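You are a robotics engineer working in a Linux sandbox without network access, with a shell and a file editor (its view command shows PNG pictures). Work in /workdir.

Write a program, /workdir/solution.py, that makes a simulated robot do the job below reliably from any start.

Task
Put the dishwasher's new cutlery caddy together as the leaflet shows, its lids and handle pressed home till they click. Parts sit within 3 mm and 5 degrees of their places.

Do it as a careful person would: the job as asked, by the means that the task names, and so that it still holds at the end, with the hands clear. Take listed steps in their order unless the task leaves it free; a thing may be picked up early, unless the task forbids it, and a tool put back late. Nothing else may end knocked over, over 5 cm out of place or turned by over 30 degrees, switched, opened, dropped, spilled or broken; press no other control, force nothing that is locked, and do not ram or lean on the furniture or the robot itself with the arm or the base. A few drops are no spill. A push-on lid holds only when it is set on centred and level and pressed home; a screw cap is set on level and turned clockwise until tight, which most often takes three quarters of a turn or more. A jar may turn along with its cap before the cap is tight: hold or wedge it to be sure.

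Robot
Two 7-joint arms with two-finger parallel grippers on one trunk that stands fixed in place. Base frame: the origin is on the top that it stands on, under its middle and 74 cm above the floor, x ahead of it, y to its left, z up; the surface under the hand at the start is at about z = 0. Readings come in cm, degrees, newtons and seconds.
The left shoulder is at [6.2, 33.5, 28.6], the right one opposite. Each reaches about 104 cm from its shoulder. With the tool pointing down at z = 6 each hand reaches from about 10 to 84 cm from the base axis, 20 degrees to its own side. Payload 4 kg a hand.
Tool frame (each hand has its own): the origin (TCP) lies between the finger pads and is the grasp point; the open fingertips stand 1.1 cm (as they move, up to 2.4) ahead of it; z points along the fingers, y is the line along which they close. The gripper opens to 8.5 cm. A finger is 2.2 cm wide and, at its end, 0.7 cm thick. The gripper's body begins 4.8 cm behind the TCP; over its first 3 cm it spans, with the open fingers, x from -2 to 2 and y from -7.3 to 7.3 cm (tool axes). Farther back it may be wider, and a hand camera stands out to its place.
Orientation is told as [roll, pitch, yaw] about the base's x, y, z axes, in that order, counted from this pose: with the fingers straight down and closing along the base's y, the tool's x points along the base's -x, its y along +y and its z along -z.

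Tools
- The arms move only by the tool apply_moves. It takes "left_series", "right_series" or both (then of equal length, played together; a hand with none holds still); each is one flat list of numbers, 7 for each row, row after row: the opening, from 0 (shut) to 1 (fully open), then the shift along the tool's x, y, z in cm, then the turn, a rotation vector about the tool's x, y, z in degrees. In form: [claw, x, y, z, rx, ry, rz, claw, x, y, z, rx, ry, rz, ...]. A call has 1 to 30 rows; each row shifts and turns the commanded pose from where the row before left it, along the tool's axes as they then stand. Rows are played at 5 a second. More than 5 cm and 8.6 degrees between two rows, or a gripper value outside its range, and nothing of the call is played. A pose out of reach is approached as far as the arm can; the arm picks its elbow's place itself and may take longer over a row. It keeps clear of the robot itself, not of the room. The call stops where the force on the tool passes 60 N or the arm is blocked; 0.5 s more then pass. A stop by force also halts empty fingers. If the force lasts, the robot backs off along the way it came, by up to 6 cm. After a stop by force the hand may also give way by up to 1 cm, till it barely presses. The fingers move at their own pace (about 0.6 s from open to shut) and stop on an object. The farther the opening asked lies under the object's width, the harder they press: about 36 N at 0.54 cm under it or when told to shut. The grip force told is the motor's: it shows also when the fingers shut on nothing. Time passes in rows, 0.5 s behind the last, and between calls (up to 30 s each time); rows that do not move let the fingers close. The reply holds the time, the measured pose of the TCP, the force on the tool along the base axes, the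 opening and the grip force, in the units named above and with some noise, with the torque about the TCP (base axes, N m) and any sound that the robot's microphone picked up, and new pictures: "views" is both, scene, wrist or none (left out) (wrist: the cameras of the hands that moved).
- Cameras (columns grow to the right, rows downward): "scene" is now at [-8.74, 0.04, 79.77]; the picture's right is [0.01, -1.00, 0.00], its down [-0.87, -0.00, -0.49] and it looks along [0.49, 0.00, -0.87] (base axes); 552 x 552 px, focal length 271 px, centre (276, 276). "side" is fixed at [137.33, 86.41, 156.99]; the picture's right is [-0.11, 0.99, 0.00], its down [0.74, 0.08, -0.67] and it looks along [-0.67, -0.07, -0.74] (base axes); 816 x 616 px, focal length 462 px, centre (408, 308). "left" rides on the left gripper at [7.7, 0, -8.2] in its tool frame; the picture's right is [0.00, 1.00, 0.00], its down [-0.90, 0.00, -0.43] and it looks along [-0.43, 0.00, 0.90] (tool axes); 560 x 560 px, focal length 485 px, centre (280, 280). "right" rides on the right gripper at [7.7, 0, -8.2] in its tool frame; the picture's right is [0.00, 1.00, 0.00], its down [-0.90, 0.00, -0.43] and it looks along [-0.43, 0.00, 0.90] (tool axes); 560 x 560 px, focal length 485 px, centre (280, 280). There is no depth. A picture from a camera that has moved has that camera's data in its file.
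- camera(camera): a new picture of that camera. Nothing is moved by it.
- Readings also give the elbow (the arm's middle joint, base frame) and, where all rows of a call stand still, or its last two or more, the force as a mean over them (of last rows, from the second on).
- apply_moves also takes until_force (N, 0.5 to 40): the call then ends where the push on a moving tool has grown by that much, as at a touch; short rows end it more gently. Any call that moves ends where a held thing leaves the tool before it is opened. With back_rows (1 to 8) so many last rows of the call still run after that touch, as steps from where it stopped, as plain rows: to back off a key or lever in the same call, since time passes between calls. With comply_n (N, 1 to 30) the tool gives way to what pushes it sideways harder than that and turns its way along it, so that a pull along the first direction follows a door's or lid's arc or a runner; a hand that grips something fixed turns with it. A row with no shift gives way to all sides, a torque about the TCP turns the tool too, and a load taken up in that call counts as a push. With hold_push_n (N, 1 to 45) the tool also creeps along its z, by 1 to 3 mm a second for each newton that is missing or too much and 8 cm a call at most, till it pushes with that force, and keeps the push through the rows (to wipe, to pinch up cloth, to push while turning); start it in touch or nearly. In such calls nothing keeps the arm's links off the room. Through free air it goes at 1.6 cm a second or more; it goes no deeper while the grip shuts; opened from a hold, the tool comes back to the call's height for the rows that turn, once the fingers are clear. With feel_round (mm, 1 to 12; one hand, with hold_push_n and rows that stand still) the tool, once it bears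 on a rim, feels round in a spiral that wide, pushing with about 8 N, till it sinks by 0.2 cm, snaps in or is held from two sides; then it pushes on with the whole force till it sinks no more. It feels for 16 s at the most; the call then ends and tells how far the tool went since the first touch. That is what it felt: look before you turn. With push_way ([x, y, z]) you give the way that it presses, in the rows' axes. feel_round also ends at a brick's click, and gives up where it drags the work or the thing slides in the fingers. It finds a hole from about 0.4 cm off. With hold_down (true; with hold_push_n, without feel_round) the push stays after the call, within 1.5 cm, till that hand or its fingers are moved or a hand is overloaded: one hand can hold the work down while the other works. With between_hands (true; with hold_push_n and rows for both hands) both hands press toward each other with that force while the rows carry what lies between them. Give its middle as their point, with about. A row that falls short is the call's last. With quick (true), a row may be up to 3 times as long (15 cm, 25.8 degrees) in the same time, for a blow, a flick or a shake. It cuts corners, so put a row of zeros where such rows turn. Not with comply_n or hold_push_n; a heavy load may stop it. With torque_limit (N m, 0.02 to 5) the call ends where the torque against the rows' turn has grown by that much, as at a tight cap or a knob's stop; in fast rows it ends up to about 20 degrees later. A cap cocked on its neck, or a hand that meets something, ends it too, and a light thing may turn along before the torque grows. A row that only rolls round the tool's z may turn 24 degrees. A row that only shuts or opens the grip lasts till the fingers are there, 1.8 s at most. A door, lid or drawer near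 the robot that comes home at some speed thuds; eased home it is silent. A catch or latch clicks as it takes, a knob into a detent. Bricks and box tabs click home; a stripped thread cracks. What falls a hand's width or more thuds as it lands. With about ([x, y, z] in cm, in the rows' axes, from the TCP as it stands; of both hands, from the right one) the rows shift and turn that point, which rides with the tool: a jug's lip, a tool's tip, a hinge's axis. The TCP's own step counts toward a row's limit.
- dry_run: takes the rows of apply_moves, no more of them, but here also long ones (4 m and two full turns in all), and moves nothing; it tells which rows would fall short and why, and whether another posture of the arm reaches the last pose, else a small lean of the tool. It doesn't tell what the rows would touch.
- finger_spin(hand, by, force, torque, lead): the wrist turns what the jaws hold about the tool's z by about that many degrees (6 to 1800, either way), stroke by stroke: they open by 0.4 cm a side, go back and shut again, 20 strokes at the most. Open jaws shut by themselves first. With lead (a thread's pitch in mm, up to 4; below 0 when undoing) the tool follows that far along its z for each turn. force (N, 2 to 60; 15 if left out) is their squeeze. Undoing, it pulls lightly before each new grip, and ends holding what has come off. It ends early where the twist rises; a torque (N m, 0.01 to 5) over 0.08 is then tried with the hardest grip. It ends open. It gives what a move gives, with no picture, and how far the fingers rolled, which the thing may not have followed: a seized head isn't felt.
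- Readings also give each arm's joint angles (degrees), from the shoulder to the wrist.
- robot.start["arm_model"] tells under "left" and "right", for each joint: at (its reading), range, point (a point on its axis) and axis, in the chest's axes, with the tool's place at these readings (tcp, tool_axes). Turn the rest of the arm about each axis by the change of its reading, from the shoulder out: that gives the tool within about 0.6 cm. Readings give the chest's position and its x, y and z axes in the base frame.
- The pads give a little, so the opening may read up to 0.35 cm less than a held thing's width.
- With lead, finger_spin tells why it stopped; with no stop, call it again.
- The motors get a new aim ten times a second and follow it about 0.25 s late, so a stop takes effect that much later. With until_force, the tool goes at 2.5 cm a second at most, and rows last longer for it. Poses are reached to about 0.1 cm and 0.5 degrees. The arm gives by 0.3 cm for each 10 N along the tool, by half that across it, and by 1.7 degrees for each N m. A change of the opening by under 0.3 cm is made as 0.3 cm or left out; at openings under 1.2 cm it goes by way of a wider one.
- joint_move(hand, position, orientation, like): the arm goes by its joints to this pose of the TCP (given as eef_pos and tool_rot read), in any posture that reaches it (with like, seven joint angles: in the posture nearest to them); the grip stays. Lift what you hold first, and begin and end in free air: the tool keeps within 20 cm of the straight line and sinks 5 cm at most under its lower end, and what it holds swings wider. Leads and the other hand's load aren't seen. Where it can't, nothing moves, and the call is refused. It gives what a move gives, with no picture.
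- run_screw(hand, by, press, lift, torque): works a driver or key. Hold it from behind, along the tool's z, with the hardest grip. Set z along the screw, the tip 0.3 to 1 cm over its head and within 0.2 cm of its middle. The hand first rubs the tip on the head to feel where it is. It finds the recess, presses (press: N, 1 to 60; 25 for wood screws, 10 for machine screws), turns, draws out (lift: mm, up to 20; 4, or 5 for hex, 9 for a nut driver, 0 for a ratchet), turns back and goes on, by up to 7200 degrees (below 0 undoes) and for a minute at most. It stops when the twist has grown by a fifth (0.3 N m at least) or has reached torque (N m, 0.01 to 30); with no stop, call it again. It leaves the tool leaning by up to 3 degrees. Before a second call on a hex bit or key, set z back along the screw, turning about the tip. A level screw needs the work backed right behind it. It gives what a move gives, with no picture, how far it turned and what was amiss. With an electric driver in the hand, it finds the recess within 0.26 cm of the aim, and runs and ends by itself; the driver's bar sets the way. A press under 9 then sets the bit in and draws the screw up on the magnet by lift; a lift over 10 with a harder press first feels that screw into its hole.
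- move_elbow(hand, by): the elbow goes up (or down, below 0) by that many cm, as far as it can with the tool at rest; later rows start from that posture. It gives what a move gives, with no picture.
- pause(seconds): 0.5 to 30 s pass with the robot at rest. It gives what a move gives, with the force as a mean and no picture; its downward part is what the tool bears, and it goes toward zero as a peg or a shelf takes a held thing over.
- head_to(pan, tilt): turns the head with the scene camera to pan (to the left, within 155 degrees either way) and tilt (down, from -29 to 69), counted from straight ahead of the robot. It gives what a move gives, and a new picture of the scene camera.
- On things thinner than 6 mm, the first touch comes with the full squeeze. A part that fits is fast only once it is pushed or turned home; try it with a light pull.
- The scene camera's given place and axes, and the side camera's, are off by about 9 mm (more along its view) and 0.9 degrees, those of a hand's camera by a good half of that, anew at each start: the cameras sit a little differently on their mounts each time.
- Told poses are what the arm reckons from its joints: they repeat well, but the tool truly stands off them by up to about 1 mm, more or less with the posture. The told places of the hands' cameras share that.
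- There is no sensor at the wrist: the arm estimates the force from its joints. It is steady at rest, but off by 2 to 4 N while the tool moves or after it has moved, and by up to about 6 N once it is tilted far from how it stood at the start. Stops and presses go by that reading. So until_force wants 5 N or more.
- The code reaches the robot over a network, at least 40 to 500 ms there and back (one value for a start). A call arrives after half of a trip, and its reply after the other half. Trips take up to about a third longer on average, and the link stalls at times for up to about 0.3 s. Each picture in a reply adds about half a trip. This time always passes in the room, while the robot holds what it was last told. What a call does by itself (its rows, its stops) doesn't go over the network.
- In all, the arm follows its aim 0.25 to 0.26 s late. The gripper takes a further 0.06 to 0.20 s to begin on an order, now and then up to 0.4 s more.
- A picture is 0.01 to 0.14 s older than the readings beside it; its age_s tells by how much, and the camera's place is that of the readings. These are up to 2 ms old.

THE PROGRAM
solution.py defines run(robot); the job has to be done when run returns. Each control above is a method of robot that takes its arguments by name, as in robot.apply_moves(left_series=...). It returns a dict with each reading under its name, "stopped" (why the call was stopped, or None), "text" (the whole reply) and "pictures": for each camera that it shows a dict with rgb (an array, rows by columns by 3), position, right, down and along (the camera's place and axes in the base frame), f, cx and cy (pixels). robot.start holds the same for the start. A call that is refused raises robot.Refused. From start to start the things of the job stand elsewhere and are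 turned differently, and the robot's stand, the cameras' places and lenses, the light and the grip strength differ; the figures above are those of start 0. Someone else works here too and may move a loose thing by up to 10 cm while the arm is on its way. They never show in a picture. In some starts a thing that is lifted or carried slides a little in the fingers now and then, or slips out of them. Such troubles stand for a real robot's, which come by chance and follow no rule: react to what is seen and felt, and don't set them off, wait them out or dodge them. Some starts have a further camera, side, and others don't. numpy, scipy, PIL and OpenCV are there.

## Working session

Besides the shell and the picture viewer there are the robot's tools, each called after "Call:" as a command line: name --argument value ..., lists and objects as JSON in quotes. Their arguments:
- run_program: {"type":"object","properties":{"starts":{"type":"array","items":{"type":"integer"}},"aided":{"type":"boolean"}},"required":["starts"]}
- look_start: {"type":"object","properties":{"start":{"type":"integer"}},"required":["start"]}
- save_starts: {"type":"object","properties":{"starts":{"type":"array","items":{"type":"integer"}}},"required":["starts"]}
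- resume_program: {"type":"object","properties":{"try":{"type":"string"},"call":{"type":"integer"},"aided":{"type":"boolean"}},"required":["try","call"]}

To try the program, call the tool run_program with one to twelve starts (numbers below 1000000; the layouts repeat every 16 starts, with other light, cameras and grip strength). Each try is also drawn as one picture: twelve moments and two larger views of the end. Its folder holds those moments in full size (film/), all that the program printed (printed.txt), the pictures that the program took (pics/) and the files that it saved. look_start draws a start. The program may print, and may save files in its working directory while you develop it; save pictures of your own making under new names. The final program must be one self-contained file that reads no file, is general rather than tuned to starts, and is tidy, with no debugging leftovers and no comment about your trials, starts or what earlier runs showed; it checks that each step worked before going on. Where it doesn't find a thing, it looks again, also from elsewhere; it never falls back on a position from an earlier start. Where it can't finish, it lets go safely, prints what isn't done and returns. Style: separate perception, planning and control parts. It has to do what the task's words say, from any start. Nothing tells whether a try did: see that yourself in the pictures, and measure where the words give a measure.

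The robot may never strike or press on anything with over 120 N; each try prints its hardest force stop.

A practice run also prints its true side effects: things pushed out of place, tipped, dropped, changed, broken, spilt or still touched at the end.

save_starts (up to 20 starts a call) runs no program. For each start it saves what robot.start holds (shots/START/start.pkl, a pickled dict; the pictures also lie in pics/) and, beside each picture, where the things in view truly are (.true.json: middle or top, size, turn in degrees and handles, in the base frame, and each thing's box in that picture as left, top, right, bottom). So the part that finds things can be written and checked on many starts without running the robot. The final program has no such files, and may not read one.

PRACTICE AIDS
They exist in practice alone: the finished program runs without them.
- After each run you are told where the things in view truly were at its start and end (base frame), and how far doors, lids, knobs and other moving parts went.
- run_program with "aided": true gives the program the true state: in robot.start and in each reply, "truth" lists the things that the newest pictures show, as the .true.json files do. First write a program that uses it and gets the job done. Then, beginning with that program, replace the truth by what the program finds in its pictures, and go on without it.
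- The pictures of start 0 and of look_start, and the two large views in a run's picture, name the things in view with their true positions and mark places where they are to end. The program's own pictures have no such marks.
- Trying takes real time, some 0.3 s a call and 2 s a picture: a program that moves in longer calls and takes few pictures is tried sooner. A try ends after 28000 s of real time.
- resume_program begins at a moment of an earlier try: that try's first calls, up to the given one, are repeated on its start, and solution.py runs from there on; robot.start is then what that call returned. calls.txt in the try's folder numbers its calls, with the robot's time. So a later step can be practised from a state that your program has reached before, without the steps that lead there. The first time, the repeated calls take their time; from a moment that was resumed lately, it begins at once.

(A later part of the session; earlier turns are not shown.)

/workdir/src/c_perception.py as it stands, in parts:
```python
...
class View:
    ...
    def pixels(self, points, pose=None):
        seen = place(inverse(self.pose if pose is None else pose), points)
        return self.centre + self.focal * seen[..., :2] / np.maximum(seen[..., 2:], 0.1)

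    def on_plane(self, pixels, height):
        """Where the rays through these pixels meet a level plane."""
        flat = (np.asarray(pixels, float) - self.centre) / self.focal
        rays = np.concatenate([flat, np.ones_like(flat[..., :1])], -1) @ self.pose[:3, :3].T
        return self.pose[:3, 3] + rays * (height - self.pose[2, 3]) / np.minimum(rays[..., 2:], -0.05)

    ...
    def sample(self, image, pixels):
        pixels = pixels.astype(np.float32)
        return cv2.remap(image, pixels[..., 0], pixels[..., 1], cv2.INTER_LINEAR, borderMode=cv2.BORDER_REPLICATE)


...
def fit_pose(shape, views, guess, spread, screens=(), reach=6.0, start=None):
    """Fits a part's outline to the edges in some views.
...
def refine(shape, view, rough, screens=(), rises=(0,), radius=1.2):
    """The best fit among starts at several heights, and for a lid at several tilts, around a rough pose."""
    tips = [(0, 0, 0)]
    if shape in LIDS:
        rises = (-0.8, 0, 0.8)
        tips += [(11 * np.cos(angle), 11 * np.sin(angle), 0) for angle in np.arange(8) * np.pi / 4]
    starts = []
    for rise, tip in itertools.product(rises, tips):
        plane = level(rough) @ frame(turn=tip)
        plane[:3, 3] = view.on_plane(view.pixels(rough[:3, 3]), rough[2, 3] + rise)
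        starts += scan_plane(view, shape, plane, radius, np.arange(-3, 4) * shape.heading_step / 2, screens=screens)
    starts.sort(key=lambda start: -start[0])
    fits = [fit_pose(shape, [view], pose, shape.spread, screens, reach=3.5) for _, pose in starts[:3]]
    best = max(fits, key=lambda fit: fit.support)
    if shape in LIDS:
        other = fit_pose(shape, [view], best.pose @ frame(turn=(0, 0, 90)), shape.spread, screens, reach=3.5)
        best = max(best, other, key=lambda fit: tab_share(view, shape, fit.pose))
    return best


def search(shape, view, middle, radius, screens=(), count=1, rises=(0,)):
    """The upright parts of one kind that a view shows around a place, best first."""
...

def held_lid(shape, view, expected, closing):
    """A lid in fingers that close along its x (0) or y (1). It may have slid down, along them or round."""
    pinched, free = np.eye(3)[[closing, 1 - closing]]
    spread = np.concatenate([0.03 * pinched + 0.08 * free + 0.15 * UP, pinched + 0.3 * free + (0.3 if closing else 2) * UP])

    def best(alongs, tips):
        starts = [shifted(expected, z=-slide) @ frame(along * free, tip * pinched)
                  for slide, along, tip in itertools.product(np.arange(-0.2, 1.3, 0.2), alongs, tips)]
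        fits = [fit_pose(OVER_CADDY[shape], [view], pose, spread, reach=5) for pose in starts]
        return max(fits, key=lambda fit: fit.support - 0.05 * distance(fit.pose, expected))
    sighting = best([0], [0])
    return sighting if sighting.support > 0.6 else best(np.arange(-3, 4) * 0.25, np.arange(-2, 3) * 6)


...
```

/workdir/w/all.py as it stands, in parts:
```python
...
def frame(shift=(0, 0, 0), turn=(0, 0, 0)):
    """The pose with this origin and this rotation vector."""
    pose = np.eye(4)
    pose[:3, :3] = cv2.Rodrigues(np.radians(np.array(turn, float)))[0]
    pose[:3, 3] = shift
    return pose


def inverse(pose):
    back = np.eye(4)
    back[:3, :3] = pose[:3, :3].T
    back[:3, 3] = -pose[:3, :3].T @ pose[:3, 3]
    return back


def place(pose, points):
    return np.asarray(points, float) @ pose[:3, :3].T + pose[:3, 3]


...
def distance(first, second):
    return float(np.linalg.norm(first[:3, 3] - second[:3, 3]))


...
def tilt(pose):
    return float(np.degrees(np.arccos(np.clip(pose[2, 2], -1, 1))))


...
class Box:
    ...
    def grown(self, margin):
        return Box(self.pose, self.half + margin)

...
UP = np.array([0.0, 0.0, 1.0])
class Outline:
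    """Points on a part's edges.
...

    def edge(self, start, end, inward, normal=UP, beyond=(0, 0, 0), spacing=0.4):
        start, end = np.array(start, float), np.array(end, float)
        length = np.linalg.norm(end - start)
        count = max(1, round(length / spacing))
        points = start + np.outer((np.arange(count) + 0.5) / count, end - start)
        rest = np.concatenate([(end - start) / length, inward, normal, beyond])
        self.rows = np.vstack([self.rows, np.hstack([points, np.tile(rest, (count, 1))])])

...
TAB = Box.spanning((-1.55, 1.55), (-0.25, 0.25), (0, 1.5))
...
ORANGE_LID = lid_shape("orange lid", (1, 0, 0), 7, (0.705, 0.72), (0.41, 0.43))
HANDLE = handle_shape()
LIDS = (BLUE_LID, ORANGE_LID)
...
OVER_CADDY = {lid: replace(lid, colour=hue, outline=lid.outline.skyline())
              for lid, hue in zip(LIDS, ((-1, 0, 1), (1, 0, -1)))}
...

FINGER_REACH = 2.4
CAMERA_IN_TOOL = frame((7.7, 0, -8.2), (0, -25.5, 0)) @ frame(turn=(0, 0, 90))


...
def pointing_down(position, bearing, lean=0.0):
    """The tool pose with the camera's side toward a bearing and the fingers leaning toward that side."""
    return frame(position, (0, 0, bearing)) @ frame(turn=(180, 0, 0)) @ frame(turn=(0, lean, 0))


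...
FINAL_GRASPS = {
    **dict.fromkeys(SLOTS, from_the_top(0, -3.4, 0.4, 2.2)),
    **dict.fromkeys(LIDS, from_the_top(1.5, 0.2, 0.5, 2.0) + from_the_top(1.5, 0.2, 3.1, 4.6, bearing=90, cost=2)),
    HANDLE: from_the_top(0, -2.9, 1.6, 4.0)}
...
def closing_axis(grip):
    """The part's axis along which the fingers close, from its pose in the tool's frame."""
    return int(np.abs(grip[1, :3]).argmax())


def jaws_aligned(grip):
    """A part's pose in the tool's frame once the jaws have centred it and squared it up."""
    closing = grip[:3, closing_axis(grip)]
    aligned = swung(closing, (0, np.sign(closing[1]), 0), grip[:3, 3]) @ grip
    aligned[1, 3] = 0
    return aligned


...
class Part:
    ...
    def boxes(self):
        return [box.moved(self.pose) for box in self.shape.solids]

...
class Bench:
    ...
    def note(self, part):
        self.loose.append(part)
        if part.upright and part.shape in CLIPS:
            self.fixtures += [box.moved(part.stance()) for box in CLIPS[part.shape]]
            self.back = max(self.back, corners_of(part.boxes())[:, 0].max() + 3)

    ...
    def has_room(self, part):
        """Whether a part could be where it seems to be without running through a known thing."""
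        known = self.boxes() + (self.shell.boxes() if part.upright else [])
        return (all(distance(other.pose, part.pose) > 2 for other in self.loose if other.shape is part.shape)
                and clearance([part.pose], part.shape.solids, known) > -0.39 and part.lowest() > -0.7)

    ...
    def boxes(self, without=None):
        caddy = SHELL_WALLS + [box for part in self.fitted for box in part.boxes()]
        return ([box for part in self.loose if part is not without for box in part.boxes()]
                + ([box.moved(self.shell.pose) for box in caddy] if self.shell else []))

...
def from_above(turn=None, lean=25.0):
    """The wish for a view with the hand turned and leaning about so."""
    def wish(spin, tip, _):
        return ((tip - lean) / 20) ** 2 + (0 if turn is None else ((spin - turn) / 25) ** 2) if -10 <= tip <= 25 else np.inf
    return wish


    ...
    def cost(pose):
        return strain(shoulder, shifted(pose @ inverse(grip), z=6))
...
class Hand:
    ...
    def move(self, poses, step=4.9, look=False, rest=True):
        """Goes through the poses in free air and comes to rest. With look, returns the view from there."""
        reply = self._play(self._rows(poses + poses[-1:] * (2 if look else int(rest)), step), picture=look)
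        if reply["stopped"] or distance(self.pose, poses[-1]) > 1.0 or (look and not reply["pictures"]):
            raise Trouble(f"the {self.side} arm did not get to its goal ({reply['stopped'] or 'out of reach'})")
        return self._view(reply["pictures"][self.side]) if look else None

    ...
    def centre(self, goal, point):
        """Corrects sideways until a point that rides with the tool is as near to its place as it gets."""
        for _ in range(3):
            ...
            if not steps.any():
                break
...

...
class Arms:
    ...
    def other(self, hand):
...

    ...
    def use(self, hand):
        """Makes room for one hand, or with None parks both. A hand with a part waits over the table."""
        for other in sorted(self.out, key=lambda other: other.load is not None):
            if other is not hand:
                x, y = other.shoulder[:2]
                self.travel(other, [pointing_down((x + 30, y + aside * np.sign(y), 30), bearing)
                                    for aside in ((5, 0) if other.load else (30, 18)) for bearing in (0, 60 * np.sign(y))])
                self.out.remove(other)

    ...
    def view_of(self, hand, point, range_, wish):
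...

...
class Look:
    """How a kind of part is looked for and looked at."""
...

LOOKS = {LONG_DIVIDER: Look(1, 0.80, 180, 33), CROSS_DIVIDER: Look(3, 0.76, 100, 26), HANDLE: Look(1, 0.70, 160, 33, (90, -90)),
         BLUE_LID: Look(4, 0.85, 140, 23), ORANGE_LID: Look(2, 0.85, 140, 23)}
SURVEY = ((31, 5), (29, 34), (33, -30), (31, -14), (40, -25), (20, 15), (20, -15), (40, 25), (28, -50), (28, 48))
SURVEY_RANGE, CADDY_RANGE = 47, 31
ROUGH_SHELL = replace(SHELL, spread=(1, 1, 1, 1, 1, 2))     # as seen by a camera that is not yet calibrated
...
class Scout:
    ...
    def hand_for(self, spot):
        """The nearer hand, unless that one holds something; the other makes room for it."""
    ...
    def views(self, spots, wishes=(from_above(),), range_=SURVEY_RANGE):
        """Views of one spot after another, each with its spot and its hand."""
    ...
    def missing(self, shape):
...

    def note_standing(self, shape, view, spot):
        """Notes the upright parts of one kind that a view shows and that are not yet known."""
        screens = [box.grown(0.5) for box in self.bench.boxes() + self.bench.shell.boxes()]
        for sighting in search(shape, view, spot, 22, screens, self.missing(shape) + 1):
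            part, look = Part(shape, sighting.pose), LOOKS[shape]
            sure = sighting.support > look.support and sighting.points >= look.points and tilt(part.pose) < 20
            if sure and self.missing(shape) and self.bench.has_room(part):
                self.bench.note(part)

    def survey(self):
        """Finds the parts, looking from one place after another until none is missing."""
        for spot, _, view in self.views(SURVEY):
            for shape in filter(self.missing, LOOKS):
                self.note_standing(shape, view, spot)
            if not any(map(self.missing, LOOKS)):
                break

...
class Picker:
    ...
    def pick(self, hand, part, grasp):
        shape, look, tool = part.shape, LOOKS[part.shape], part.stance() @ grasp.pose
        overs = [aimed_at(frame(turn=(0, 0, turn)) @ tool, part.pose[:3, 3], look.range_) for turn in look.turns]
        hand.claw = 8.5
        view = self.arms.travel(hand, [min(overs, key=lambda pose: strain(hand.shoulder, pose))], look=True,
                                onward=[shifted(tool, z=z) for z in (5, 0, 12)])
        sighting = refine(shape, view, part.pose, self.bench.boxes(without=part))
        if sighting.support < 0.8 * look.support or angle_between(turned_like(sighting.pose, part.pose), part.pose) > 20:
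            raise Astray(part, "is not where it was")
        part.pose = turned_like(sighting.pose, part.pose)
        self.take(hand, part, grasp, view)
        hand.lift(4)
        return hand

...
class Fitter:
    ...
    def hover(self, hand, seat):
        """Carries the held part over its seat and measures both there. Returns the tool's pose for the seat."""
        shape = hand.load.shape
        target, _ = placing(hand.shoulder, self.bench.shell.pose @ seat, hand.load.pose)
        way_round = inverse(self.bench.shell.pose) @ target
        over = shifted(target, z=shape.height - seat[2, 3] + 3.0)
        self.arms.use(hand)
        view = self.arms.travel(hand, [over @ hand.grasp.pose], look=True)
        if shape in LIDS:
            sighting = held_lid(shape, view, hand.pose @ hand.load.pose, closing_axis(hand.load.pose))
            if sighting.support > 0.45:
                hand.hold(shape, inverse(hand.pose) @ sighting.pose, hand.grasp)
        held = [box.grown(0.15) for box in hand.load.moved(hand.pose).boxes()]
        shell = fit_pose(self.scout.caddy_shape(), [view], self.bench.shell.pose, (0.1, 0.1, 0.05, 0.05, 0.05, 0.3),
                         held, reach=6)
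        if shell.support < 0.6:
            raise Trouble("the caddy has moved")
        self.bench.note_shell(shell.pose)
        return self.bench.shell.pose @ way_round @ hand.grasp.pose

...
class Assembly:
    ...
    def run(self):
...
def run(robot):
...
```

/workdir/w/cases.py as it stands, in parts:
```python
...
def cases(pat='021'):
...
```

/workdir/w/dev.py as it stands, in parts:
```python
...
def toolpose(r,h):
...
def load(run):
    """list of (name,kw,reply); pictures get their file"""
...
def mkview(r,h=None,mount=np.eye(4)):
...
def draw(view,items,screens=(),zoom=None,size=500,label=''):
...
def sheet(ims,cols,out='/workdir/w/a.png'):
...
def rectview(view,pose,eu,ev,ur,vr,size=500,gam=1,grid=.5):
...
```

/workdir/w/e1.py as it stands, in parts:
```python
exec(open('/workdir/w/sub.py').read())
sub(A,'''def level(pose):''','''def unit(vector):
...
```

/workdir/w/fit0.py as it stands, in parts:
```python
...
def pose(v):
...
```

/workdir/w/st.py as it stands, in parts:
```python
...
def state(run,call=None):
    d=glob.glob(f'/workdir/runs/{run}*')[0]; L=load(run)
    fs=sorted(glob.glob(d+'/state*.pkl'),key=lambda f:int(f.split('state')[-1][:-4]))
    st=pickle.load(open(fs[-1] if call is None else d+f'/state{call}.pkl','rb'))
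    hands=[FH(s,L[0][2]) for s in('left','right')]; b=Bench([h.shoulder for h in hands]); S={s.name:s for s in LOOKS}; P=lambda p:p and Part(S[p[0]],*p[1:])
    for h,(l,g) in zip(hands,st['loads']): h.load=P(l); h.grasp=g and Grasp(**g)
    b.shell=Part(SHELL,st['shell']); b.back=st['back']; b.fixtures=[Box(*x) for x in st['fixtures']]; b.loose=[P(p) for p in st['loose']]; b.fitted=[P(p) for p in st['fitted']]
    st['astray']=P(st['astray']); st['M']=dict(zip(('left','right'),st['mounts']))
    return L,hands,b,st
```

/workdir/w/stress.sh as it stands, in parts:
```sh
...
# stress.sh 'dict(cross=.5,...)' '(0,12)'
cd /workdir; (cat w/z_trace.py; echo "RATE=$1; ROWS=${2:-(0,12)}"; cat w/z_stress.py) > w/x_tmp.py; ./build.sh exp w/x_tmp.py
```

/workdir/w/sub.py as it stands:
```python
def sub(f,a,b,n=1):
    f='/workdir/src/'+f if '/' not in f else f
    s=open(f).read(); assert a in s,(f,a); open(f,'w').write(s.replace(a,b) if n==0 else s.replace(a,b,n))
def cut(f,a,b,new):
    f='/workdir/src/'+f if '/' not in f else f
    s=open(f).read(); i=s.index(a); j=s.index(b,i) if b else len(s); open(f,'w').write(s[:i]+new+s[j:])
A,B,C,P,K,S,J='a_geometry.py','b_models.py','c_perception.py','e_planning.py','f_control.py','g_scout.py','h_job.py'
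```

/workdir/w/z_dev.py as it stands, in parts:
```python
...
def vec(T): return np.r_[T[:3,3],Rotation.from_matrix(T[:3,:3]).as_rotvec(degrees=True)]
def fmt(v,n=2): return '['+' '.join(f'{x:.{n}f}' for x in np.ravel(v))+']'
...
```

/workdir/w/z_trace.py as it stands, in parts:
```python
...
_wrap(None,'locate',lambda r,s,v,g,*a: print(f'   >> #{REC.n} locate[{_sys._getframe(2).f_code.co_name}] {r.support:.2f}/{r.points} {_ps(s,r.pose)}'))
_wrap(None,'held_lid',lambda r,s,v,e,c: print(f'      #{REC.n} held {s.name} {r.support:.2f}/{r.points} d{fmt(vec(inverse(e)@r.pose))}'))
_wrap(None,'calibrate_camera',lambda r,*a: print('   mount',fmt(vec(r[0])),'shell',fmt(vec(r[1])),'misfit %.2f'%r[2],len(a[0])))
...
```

```bash
cd /workdir; export OMP_NUM_THREADS=1 OPENBLAS_NUM_THREADS=1; grep -n "refine handle" runs/023_start19/trace.txt; python3 - <<'E'
exec(open('/workdir/w/st.py').read())
L,hands,b,st=state('023_start31',207)
v=mkview(L[217][2],mount=st['M']); T=toolpose(L[217][2],'left')
g=[g for g in FINAL_GRASPS[ORANGE_LID] if g.width>3 and abs(g.pose[1,3]+.2)<.1 and abs(g.pose[1,2]-.1)<.03]
ims=[]
for gg in g[:1]:
    e=T@inverse(gg.pose); r=fit_pose(OVER_CADDY[ORANGE_LID],[v],e,(.03,.08,.15,1,.3,.3),reach=5); print(r.support,r.points,fmt(vec(inverse(e)@r.pose)))
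    ims.append(draw(v,[(OVER_CADDY[ORANGE_LID],e)],size=450))
for k in range(225,228): print(k,L[k][0],{a:(b if 'series' not in a else len(b)//7) for a,b in L[k][1].items()},{a:b for a,b in L[k][2].items() if a in('left_eef_pos','left_tool_rot','left_joint angles') or 'reach' in a or 'short' in a})
print(L[227][2]['text'][:600])
L,hands,b,st=state('023_start19',203)
hp=[p for p in b.loose if p.shape is HANDLE][0]
for k in range(30,45):
    if L[k][2].get('pictures'):
        v=mkview(L[k][2],mount=st['M']); r=fit_pose(HANDLE,[v],hp.pose,[.01]*6,reach=3); print(k,r.support,r.points)
        if r.support>.6: ims.append(draw(v,[(HANDLE,hp.pose)],size=450,zoom='all'))
sheet(ims,2)
E
```

```text
24:      #36 refine handle 0.69/182 at[45.00 -35.98 10.99] h-89.9 t0.5
26:      #44 refine handle 0.73/171 at[19.93 15.14 11.00] h-89.9 t1.4
27:      #44 refine handle 0.70/170 at[19.94 12.65 11.00] h-89.9 t1.5
0.1489421704488128 78 [-0.01 0.01 0.05 0.20 0.00 -0.03]
225 apply_moves {'views': 'none', 'left_series': 10} {'left_eef_pos': [39.16, -10.7, 23.32], 'left_tool_rot': [-0.5, 17.6, 89.2], 'left_joint angles': [19.1, 34.0, -44.2, 86.8, 16.6, 53.1, 27.4]}
226 dry_run {'left_series': 16} {'every row is in reach': ''}
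227 apply_moves {'views': 'none', 'left_series': 18} {'left_eef_pos': [35.25, 38.14, 31.17], 'left_tool_rot': [-2.9, -0.4, -179.1], 'left_joint angles': [-22.0, -0.4, -14.6, 106.1, 2.9, 74.3, 5.7]}
t: 453.0
left_eef_pos: [35.25, 38.14, 31.17]
left_tool_rot: [-2.9, -0.4, -179.1]
left_force: [0.0, 0.0, 0.0]
left_mean force: [-0.46, -0.03, -0.03]
left_ft_torque: [-0.09, -0.1, 0.11]
left_opening: 2.93
left_gripper_force: 36.4
left_joint angles: [-22.0, -0.4, -14.6, 106.1, 2.9, 74.3, 5.7]
left_elbow: [5.42, 33.4, 70.69]
right_eef_pos: [35.83, -63.38, 30.22]
right_tool_rot: [0.2, 0.0, -179.7]
right_force: [0.7, -1.7, 1.8]
right_mean force: [0.72, -1.67, 1.81]
right_ft_torque: [0.39, 0.01, 0.01]
right_opening: 8.51
right_gripper_force: 0.1
right_joint angles: [-27.6, 17.1, 24.6, 88.3, -7.1, 76.
30 0.019636423728116883 147
32 0.012069570795380633 85
36 0.0 0
38 0.015437401807131098 51
40 0.0006738027678438967 1
44 0.7030721077082038 170
```

View /workdir/w/a.png

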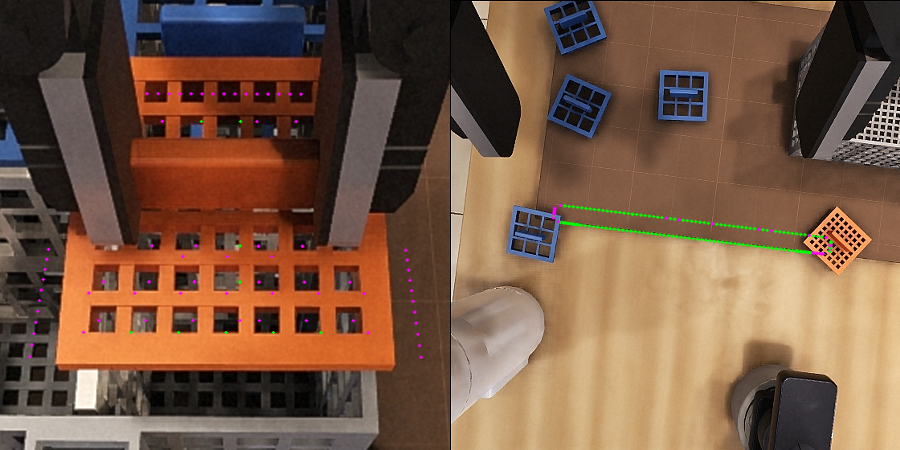

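```bash
cd /workdir; export OMP_NUM_THREADS=1 OPENBLAS_NUM_THREADS=1; python3 - <<'E'
exec(open('/workdir/w/st.py').read())
L,hands,b,st=state('023_start31',207)
v=mkview(L[217][2],mount=st['M']); T=toolpose(L[217][2],'left')
grip=jaws_aligned(inverse(toolpose(L[214][2],'left'))@frame((24.14,4.44,1.67),(0,0,-88)))
e=T@grip; ims=[]
r=fit_pose(OVER_CADDY[ORANGE_LID],[v],e,(.03,.08,.15,1,.3,.3),reach=5); print(r.support,r.points,fmt(vec(inverse(e)@r.pose)))
ims.append(draw(v,[(OVER_CADDY[ORANGE_LID],e)],size=450))
r=held_lid(ORANGE_LID,v,e,closing_axis(grip)); print(r.support,r.points,fmt(vec(inverse(e)@r.pose)))
ims.append(draw(v,[(OVER_CADDY[ORANGE_LID],r.pose)],size=450))
print(L[227][2]['text'][600:])
sheet(ims,2)
E
grep -h "held " runs/023*/trace.txt | cut -c1-110
```

```text
0.47113965054681883 87 [0.01 -0.02 -0.01 -0.33 0.02 -0.05]
0.7690889556314968 94 [0.03 -0.46 -0.78 -6.50 0.03 -0.17]
1, 53.2]
right_elbow: [16.9, -39.39, 68.7]
left joints allow a turn about the tool's z of: [170.0, -180.0]
chest position: [0.01, 0.0, 28.58]
chest axes: [[1.0, 0.0, 0.0], [0.0, 1.0, 0.0], [0.0, 0.0, 1.0]]
head pan, tilt: [2.2, 68.8]
      #148 held blue lid 0.94/59 d[-0.00 -0.01 0.01 -0.02 -0.03 -0.03]
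      #168 held blue lid 0.91/57 d[0.01 -0.01 -0.01 0.01 -0.08 0.04]
      #189 held blue lid 0.95/66 d[0.01 -0.01 -0.04 -0.02 -0.38 -0.09]
      #207 held blue lid 0.89/77 d[0.01 -0.01 0.01 -0.02 -0.27 -0.01]
      #229 held orange lid 0.88/78 d[-0.04 -0.01 0.08 -0.02 -0.06 0.06]
      #251 held orange lid 0.91/80 d[0.02 -0.02 0.03 -0.04 -0.23 0.00]
      #148 held blue lid 0.97/57 d[-0.05 -0.01 -0.02 -0.01 -0.25 0.03]
      #171 held blue lid 0.94/67 d[-0.02 -0.01 0.01 -0.02 -0.24 0.03]
      #191 held blue lid 0.97/58 d[-0.00 -0.01 -0.01 -0.00 -0.18 0.04]
      #139 held blue lid 0.86/59 d[0.02 0.00 0.03 0.00 0.19 -0.01]
      #159 held blue lid 0.84/59 d[0.02 -0.01 0.08 -0.04 -0.10 0.02]
      #179 held blue lid 0.90/69 d[0.01 0.00 0.00 0.05 -0.56 0.02]
      #206 held blue lid 0.93/74 d[0.01 0.00 0.01 -0.02 -0.27 -0.21]
      #226 held orange lid 0.89/76 d[-0.04 0.01 0.03 0.05 0.17 -0.15]
      #246 held orange lid 0.86/92 d[0.04 0.00 0.02 0.03 0.47 -0.29]
      #137 held blue lid 0.94/61 d[-0.06 -0.01 0.02 -0.03 0.02 -0.08]
      #156 held blue lid 0.89/70 d[-0.01 -0.01 -0.38 -0.06 0.15 -0.08]
      #175 held blue lid 0.97/75 d[-0.00 -0.02 0.00 -0.04 0.00 -0.05]
      #198 held blue lid 0.90/84 d[0.04 -0.01 -0.24 -0.02 -0.38 -0.08]
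      #217 held orange lid 0.77/94 d[0.03 -0.46 -0.77 -6.40 0.03 -0.18]
   !! 273 502.9 stopped in row 4 (left hand): the held thing left the tool; the commanded pose is now the meas
```

View /workdir/w/a.png

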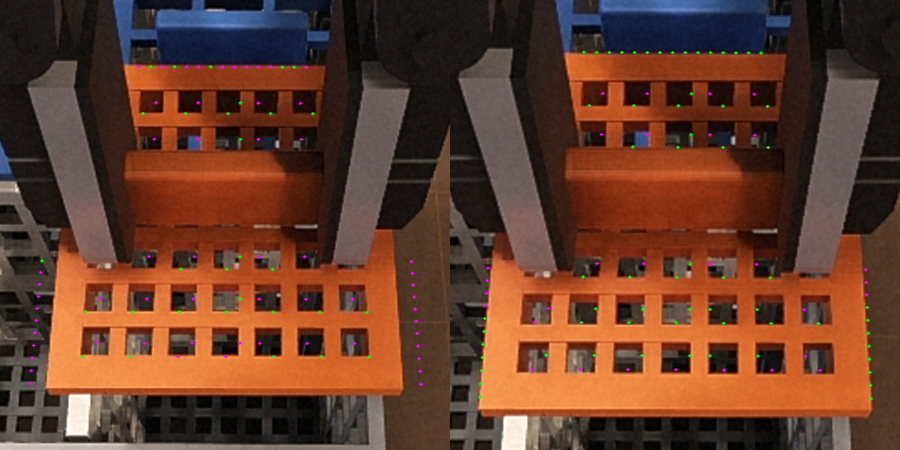

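```bash
cd /workdir; export OMP_NUM_THREADS=1 OPENBLAS_NUM_THREADS=1; python3 - <<'E'
exec(open('/workdir/w/st.py').read())
L,hands,b,st=state('023_start31',207)
v=mkview(L[217][2],mount=st['M']); T=toolpose(L[217][2],'left')
P=frame((24.14,4.44,1.67),(0,0,-88))
grip=jaws_aligned(inverse(toolpose(L[214][2],'left'))@P)
e=T@grip; ims=[]
ims.append(rectview(v,e,(1,0,0),(0,1,0),(-3.5,3.5),(-3.5,3.5),450,grid=1))
v2=mkview(L[210][2],mount=st['M'])
ims.append(rectview(v2,P,(1,0,0),(0,1,0),(-3.5,3.5),(-3.5,3.5),450,grid=1))
print(v.focal,fmt(vec(grip)),fmt(vec(st['M']['left'])),L[217][2]['pictures']['left'].get('age_s'))
for k in (214,215,217): print([t for t in L[k][2].get('truth',[]) if 'orange' in t['name']][:1])
sheet(ims,2)
E
```

```text
484.6 [-0.12 0.00 2.50 124.19 124.19 6.51] [-0.25 -0.10 0.31 -0.68 -0.04 -0.10] 0.032
[{'name': 'orange grid lid', 'centre': [24.2, 4.4, 2.0], 'size': [5.8, 5.7, 2.3], 'yaw': 2.0, 'tilt': 0, 'foot_top_z': [0.8, 3.1]}]
[{'name': 'orange grid lid', 'centre': [24.2, 4.5, 6.0], 'size': [5.8, 5.7, 2.3], 'yaw': 2.0, 'tilt': 0, 'foot_top_z': [4.8, 7.1]}]
[{'name': 'orange grid lid', 'centre': [38.9, -8.9, 14.5], 'size': [5.8, 5.7, 2.3], 'yaw': -90.0, 'tilt': 1, 'foot_top_z': [13.3, 15.7]}]
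```

View /workdir/w/a.png

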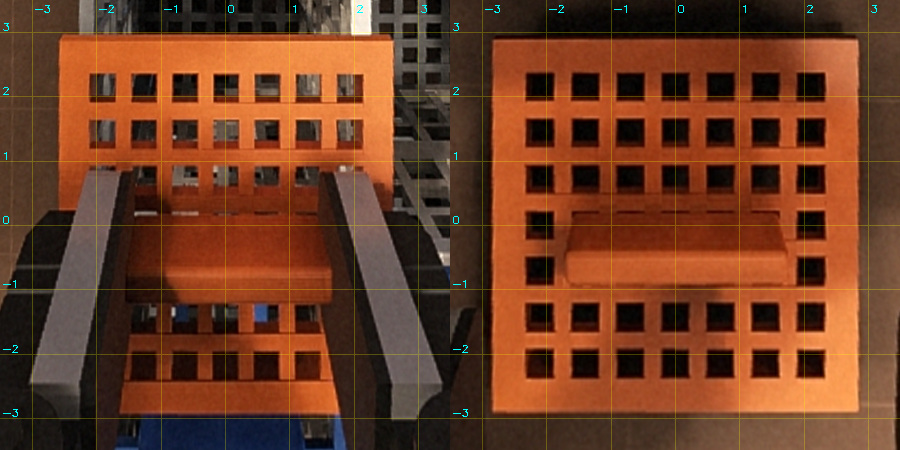

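```bash
cd /workdir; export OMP_NUM_THREADS=1 OPENBLAS_NUM_THREADS=1
cat > w/t9.py <<'E'
exec(open('/workdir/w/st.py').read())
cv2.setNumThreads(1)
from multiprocessing import Pool
import re
runs=[os.path.basename(d) for p in('021','022','023') for d in sorted(glob.glob(f'/workdir/runs/{p}*')) if glob.glob(d+'/state*.pkl')]
def job(run):
    d='/workdir/runs/'+run; n0=int(re.search(r'survey # (\d+)',open(d+'/trace.txt').read()).group(1))
    first=min(int(f.split('state')[-1][:-4]) for f in glob.glob(d+'/state*.pkl')); L,hands,b,st=state(run,first)
    true=np.array([t['centre'] for t in L[0][2]['truth'] if 'handle' in t['name']][0]); out=[]
    ks=[k for k in range(n0+1) if L[k][2].get('pictures') and k>0][11:]
    for k in ks:
        v=mkview(L[k][2],mount=st['M']); spot=v.on_plane(v.centre,0)
        for s in search(HANDLE,v,spot,22,[x.grown(.5) for x in b.shell.boxes()],2):
            if s.points<160: continue
            ok=np.linalg.norm(s.pose[:2,3]-true[:2])<1
            sup=[fit_pose(replace(HANDLE,colour=tuple(np.array(HANDLE.colour)/q)),[v],s.pose,HANDLE.spread,reach=3).support for q in(1,2,3,5)]
            mid=v.sample(v.rgb,v.pixels(place(s.pose,[[(x,0,0) for x in np.linspace(-12,12,25)]])))[0]
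            if ok or sup[0]>.55: out.append(f"{run[-7:]} {k} {'TRUE ' if ok else 'false'} {fmt(sup)} {s.points} rgb{fmt(np.median(mid,0),0)}")
    return out
with Pool(2) as p:
    R=sum(p.map(job,runs),[])
print('\n'.join(sorted(R,key=lambda l:(l.split()[2],l.split()[3]))))
E
time python3 w/t9.py
```

```text
start19 36 TRUE  [0.69 0.66 0.62 0.53] 182 rgb[95 84 78]
_start3 38 TRUE  [0.72 0.66 0.61 0.50] 182 rgb[67 63 59]
start13 37 TRUE  [0.72 0.69 0.65 0.56] 182 rgb[101 84 77]
start11 38 TRUE  [0.73 0.69 0.65 0.56] 182 rgb[108 92 81]
_start1 37 TRUE  [0.75 0.69 0.63 0.52] 167 rgb[64 57 54]
start29 36 TRUE  [0.75 0.73 0.70 0.64] 182 rgb[151 136 129]
start15 37 TRUE  [0.78 0.73 0.67 0.56] 172 rgb[55 46 41]
_start0 37 TRUE  [0.81 0.75 0.69 0.56] 179 rgb[71 60 56]
_start6 37 TRUE  [0.81 0.78 0.74 0.64] 182 rgb[100 83 73]
_start9 38 TRUE  [0.81 0.76 0.71 0.59] 182 rgb[57 58 60]
start10 38 TRUE  [0.81 0.78 0.75 0.67] 182 rgb[112 98 80]
start12 37 TRUE  [0.81 0.77 0.72 0.63] 182 rgb[77 70 68]
start31 37 TRUE  [0.81 0.77 0.72 0.63] 180 rgb[90 79 70]
_start2 41 TRUE  [0.82 0.74 0.66 0.49] 170 rgb[79 80 82]
start14 43 TRUE  [0.82 0.74 0.64 0.47] 170 rgb[57 56 55]
start16 37 TRUE  [0.82 0.77 0.72 0.64] 182 rgb[73 64 60]
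_start8 37 TRUE  [0.83 0.79 0.74 0.64] 170 rgb[66 62 57]
start16 37 TRUE  [0.83 0.78 0.74 0.64] 182 rgb[74 65 59]
_start4 37 TRUE  [0.84 0.79 0.74 0.63] 174 rgb[77 69 64]
_start5 41 TRUE  [0.84 0.77 0.69 0.54] 170 rgb[73 72 69]
_start7 42 TRUE  [0.84 0.78 0.71 0.56] 170 rgb[83 76 68]
start16 41 TRUE  [0.87 0.83 0.77 0.65] 170 rgb[85 75 69]
_start1 37 false [0.55 0.51 0.47 0.39] 180 rgb[66 57 55]
_start7 38 false [0.55 0.51 0.48 0.42] 170 rgb[87 78 72]
start15 37 false [0.57 0.52 0.48 0.39] 182 rgb[53 45 40]
_start2 41 false [0.58 0.52 0.46 0.34] 170 rgb[92 94 95]
start12 37 false [0.58 0.55 0.51 0.44] 182 rgb[78 71 68]
_start0 37 false [0.59 0.55 0.50 0.40] 179 rgb[71 60 55]
_start2 37 false [0.59 0.54 0.51 0.44] 171 rgb[83 86 89]
_start5 37 false [0.59 0.55 0.50 0.42] 168 rgb[76 76 73]
_start7 42 false [0.59 0.53 0.47 0.36] 170 rgb[80 73 64]
_start7 40 false [0.60 0.56 0.54 0.48] 179 rgb[134 121 100]
start31 37 false [0.60 0.56 0.52 0.45] 182 rgb[97 85 76]
_start4 33 false [0.61 0.35 0.33 0.28] 174 rgb[112 75 53]
_start5 41 false [0.61 0.55 0.49 0.37] 170 rgb[80 78 74]
start12 39 false [0.61 0.56 0.53 0.46] 165 rgb[121 112 101]
_start4 39 false [0.62 0.58 0.55 0.45] 165 rgb[96 86 79]
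_start9 38 false [0.62 0.58 0.53 0.43] 182 rgb[58 58 62]
start16 37 false [0.62 0.58 0.54 0.47] 182 rgb[74 66 59]
_start4 37 false [0.64 0.61 0.57 0.49] 170 rgb[78 70 66]
start14 41 false [0.64 0.59 0.54 0.44] 166 rgb[97 96 95]
start16 39 false [0.64 0.60 0.57 0.51] 164 rgb[114 99 78]
start16 39 false [0.64 0.60 0.57 0.51] 164 rgb[114 101 79]
_start2 33 false [0.66 0.49 0.33 0.26] 170 rgb[165 122 93]
_start2 33 false [0.68 0.50 0.34 0.27] 170 rgb[166 123 95]
start19 44 false [0.69 0.56 0.48 0.36] 172 rgb[123 86 64]
start10 32 false [0.70 0.66 0.61 0.53] 160 rgb[80 66 45]
start19 44 false [0.73 0.58 0.49 0.37] 172 rgb[122 86 64]
real	0m58.189s
user	1m40.554s
sys	0m0.729s
```

```bash
cd /workdir; export OMP_NUM_THREADS=1 OPENBLAS_NUM_THREADS=1; grep -h -A1 "^== handle" runs/023*/trace.txt >/dev/null; grep -h "refine handle" runs/02[123]*/trace.txt | awk '{print $4}' | grep -E "/18[34]" | tr '\n' ' '; python3 - <<'E'
exec(open('/workdir/w/st.py').read())
L,hands,b,st=state('022_start13',127)
P=frame((45,-36,11.0),(0,0,-90)); ims=[]
for k in (131,134,137):
    v=mkview(L[k][2],mount=st['M']); r=fit_pose(HANDLE,[v],P,HANDLE.spread,reach=4); print(r.support,r.points,fmt(vec(r.pose)))
    for c in ((-1,0,1),(-1.2,0,.5),(-1,-.0,.0),(-1.5,0,1.3)): print('  ',c,'%.2f'%fit_pose(replace(HANDLE,colour=c),[v],P,HANDLE.spread,reach=4).support,end='')
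    ims.append(draw(v,[(HANDLE,r.pose)],size=430))
sheet(ims[:2],2)
E
```

```text
0.75/184 0.66/184 0.73/184 0.73/184 0.68/184 0.69/184 0.42/184 0.31/184 0.70/184 0.77/184 0.77/184 0.75/184 0.77/184 0.6628746860364336 184 [44.98 -35.87 10.99 -0.03 -0.07 -89.97]
   (-1, 0, 1) 0.63   (-1.2, 0, 0.5) 0.66   (-1, -0.0, 0.0) 0.66   (-1.5, 0, 1.3) 0.670.7933311756381317 170 [44.91 -35.94 11.00 -1.55 1.57 -90.09]
   (-1, 0, 1) 0.76   (-1.2, 0, 0.5) 0.79   (-1, -0.0, 0.0) 0.79   (-1.5, 0, 1.3) 0.790.7220441464379329 184 [44.99 -35.99 10.98 -0.16 0.18 -90.04]
   (-1, 0, 1) 0.65   (-1.2, 0, 0.5) 0.72   (-1, -0.0, 0.0) 0.72   (-1.5, 0, 1.3) 0.71
```

View /workdir/w/a.png

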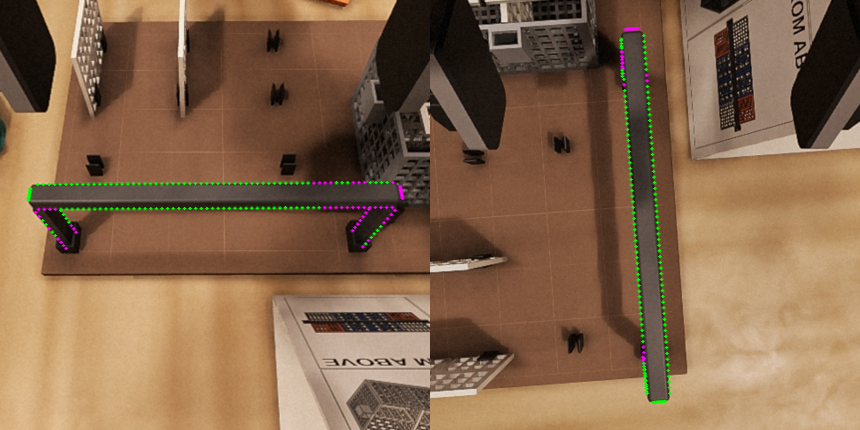

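```bash
cd /workdir; export OMP_NUM_THREADS=1 OPENBLAS_NUM_THREADS=1; python3 - <<'E'
exec(open('w/sub.py').read())
sub(C,'''    fits = [fit_pose(shape, [view], pose, shape.spread, screens, reach=3.5) for _, pose in starts[:3]]
''','''    reach = 8 if shape is HANDLE else 3.5
    fits = [fit_pose(shape, [view], pose, shape.spread, screens, reach) for _, pose in starts[:3]]
''')
sub(C,"shape.spread, screens, reach=3.5)\n        best","shape.spread, screens, reach)\n        best")
cut(C,'def held_lid','    def best(','''def held_lid(shape, view, expected, closing, opening):
    """A lid in fingers that close along its x (0) or y (1). It may have slid down, along them or round."""
    pinched, free = np.eye(3)[[closing, 1 - closing]]
    spread = np.concatenate([0.03 * pinched + 0.08 * free + 0.15 * UP, pinched + 0.3 * free + (0.3 if closing else 2) * UP])
    model = OVER_CADDY[shape]
    if closing == 0:
        model = replace(model, outline=model.outline.squeezed(opening / (2 * TAB.half[0] + PAD_GIVE)))

''')
sub(C,"fit_pose(OVER_CADDY[shape], [view], pose, spread, reach=5)","fit_pose(model, [view], pose, spread, reach=5)")
sub(B,'''    def edge(self, start''','''    def squeezed(self, share):
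        """The same edges on a part that a grip has squeezed along its x."""
        return Outline(self.rows * np.r_[share, np.ones(14)])

    def edge(self, start''')
sub(B,"FINGER_REACH = 2.4\n","FINGER_REACH = 2.4\nPAD_GIVE = 0.12\n")
sub(J,"closing_axis(hand.load.pose))","closing_axis(hand.load.pose), hand.opening)")
sub(K,"distance(self.pose, poses[-1]) > 1.0","distance(self.pose, poses[-1]) > 2.5")
sub(K,"pointing_down((x + 30, y + aside * np.sign(y), 30), bearing)\n                                    for aside in ((5, 0) if other.load else (30, 18)) for","pointing_down((x + ahead, y + aside * np.sign(y), 30), bearing)\n                                    for ahead, aside in (((38, 5), (36, 0)) if other.load else ((30, 30), (34, 18))) for")
sub(S,"HANDLE: Look(1, 0.70,","HANDLE: Look(1, 0.78,")
cut(S,"    def note_standing","    def survey",'''    def confirm(self, part):
        """Looks at an upright part from closer by and from another side, and tells whether it is really there."""
        look = LOOKS[part.shape]
        view = self.arms.view_of(self.hand_for(part.pose[:2, 3]), part.pose[:3, 3], look.range_ + 5, from_above(75, 0))
        sighting = refine(part.shape, view, part.pose, self.bench.boxes())
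        return sighting.support > look.support - DOUBT and sighting.points > look.points / 2

    def note_standing(self, shape, view, spot):
        """Notes the upright parts of one kind that a view shows and that are not yet known."""
        screens = [box.grown(0.5) for box in self.bench.boxes() + self.bench.shell.boxes()]
        for sighting in search(shape, view, spot, 22, screens, self.missing(shape) + 1):
            part, look = Part(shape, sighting.pose), LOOKS[shape]
            likely = sighting.support > look.support - DOUBT / 2 and sighting.points >= look.points and tilt(part.pose) < 20
            if likely and self.missing(shape) and self.bench.has_room(part):
                with contextlib.suppress(Unreachable):
                    if sighting.support > look.support or self.confirm(part):
                        self.bench.note(part)

''')
sub(S,"SURVEY_RANGE, CADDY_RANGE","DOUBT = 0.22        # by so much the support may fall short once a part is expected there\nSURVEY_RANGE, CADDY_RANGE")
sub(J,"sighting.support < 0.8 * look.support","sighting.support < look.support - DOUBT")
sub('w/z_trace.py',"lambda r,s,v,e,c:","lambda r,s,v,e,*c:")
E
python3 - <<'E'
exec(open('/workdir/w/st.py').read())
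L,hands,b,st=state('023_start31',207)
v=mkview(L[217][2],mount=st['M']); T=toolpose(L[217][2],'left')
grip=jaws_aligned(inverse(toolpose(L[214][2],'left'))@frame((24.14,4.44,1.67),(0,0,-88)))
e=T@grip
for o in (2.85,2.9,2.93,2.97,3.0): r=held_lid(ORANGE_LID,v,e,0,o); print(o,r.support,r.points,fmt(vec(inverse(e)@r.pose)))
L,hands,b,st=state('022_start13',127)
P=frame((45,-36,11.0),(0,0,-90))
for k in (131,134,137): r=refine(HANDLE,mkview(L[k][2],mount=st['M']),P); print(r.support,fmt(vec(r.pose)))
E
cat > w/stereo.py <<'E'
def sweep(views,near=24,far=60,step=0.6):
    ref=views[0]; H=ref.rgb.shape[0]
    def texture(v):
        g=np.log(v.rgb+12)
        g=cv2.GaussianBlur(g,(0,0),0.8)-cv2.GaussianBlur(g,(0,0),3)
        return g/(np.sqrt(cv2.GaussianBlur((g*g).sum(-1),(0,0),2.5))[...,None]+0.03)
    T=[texture(v) for v in views]
    K=np.array([[ref.focal,0,ref.centre[0]],[0,ref.focal,ref.centre[1]],[0,0,1]]); Ki=np.linalg.inv(K)
    inv=np.arange(1/far,1/near,step/(4*ref.focal)); cost=np.zeros((len(inv),H,H),np.float32)
    for i,q in enumerate(inv):
        cs=[]
        for v,t in zip(views[1:],T[1:]):
            rel=inverse(v.pose)@ref.pose; Hm=K@(rel[:3,:3]+np.outer(rel[:3,3],(0,0,q)))@Ki
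            w=cv2.warpPerspective(t,Hm,(H,H),flags=cv2.INTER_LINEAR|cv2.WARP_INVERSE_MAP)
            d=cv2.transform(cv2.absdiff(w,T[0]),np.ones((1,3),np.float32))
            cs.append(np.minimum(d,1.0))
        cost[i]=cv2.GaussianBlur(np.mean(cs,0),(0,0),SIG)
    best=cost.argmin(0).clip(1,len(inv)-2); r,c=np.indices(best.shape)
    a,m,b=(cost[best+k,r,c] for k in(-1,0,1)); sub=np.clip((a-b)/(2*np.maximum(a+b-2*m,1e-6)),-1,1)
    depth=1/(inv[best]+sub*(inv[1]-inv[0]))
    for k in range(-4,5): cost[(best+k).clip(0,len(inv)-1),r,c]=9
    conf=1-m/cost.min(0)
    rays=np.stack([(c-ref.centre[0])/ref.focal,(r-ref.centre[1])/ref.focal,np.ones_like(depth)],-1)
    return place(ref.pose,rays*depth[...,None]),conf
SIG=2.0
E
cat > w/t10.py <<'E'
exec(open('/workdir/w/cases.py').read()); exec(open('/workdir/w/stereo.py').read())
CS=cases('022'); ims=[]
for i in eval(sys.argv[1]):
    c=CS[i]; k=int(sys.argv[2]); V=c['views'][5*k:5*k+5]; t0=time.time(); P,conf=sweep(V); print(i,c['id'],len(c['views']),c['true']['centre'],c['true']['tilt'],time.time()-t0)
    h=cv2.applyColorMap((P[...,2].clip(-1,15)*15+15).astype(np.uint8),cv2.COLORMAP_TURBO); h[conf<.2]=0
    im=V[0].rgb.astype(np.uint8)[...,::-1].copy(); cv2.circle(im,tuple(V[0].pixels(np.array(c['true']['centre'])).astype(int)),4,(255,0,255),-1)
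    ims+=[cv2.resize(x[::-1,::-1],(330,330),interpolation=cv2.INTER_AREA) for x in(im,h)]
sheet(ims,4)
E
python3 w/t10.py '(0,1,3,4,7,12)' 0
```

```text
2.85 0.885563022020116 85 [0.00 0.12 0.27 1.62 0.01 -0.09]
2.9 0.9193774237546432 85 [0.00 0.05 0.14 0.72 0.02 -0.12]
2.93 0.9331151003097462 90 [0.01 0.00 0.07 0.15 0.03 -0.12]
2.97 0.9383552110179311 90 [0.01 -0.06 -0.04 -0.65 0.03 -0.13]
3.0 0.9355525277200762 90 [0.01 -0.10 -0.12 -1.26 0.03 -0.13]
0.6629698440593532 [44.98 -35.87 10.99 -0.03 -0.08 -89.97]
0.7933321827067292 [44.91 -35.94 11.00 -1.55 1.57 -90.09]
0.7219466363425029 [44.99 -35.98 10.98 -0.14 0.15 -90.03]
0 10:long 10 [35.7, -10.0, 4.6] 90 2.633660316467285
1 10:hand 10 [52.0, -15.6, 4.7] 147 2.136791944503784
3 10:oran 10 [36.3, -1.7, 3.6] 146 1.893099308013916
4 11:cros 10 [33.7, -28.0, 3.0] 111 2.0343129634857178
7 11:hand 10 [37.1, -11.8, 6.6] 0 2.028348207473755
12 13:cros 10 [34.5, -15.6, 10.5] 90 2.1208279132843018
```

View /workdir/w/a.png

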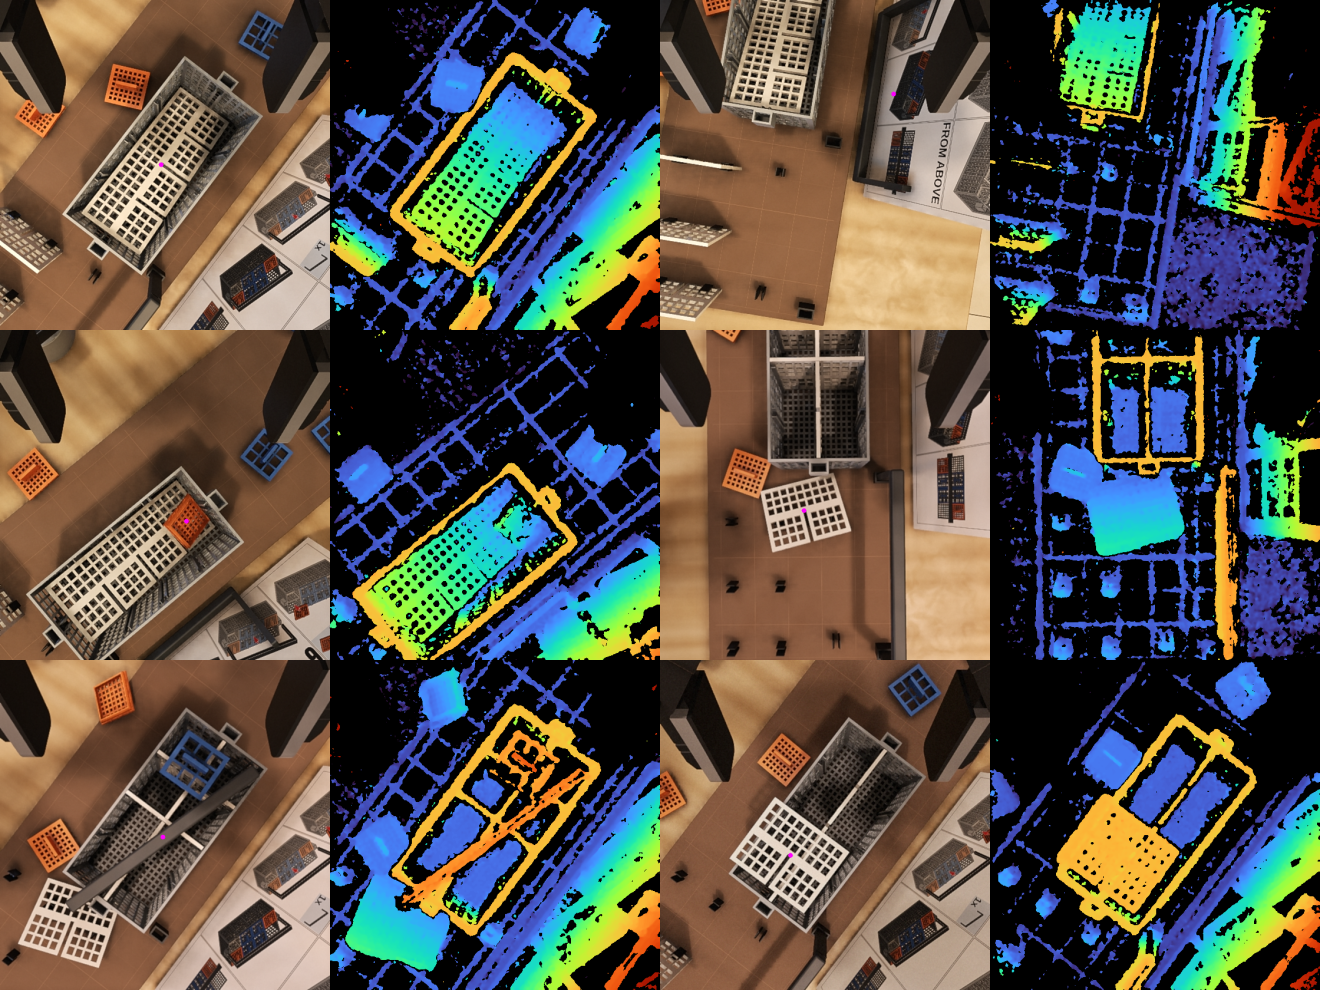

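```bash
cd /workdir; export OMP_NUM_THREADS=1 OPENBLAS_NUM_THREADS=1
python3 - <<'E'
exec(open('/workdir/w/cases.py').read())
ims=[]
for c in cases('021')+cases('022'):
    if c['lost'].shape in LIDS and c['true']['tilt']>100:
        p=np.array(c['true']['centre']); v=min(c['views'],key=lambda v:np.linalg.norm(v.pose[:3,3]-p)); print(c['id'],c['true']['tilt'],np.linalg.norm(v.pose[:3,3]-p))
        ims.append(draw(v,[],zoom=(*v.pixels(p),9*v.focal/np.linalg.norm(v.pose[:3,3]-p)),size=260,label=c['id']))
sheet(ims,4)
E
```

```text
2:blue 152 35.54445938964911
5:blue 152 33.931815465717285
10:oran 146 40.70521353319724
11:oran 152 37.01691754837091
15:blue 152 38.96739911067059
```

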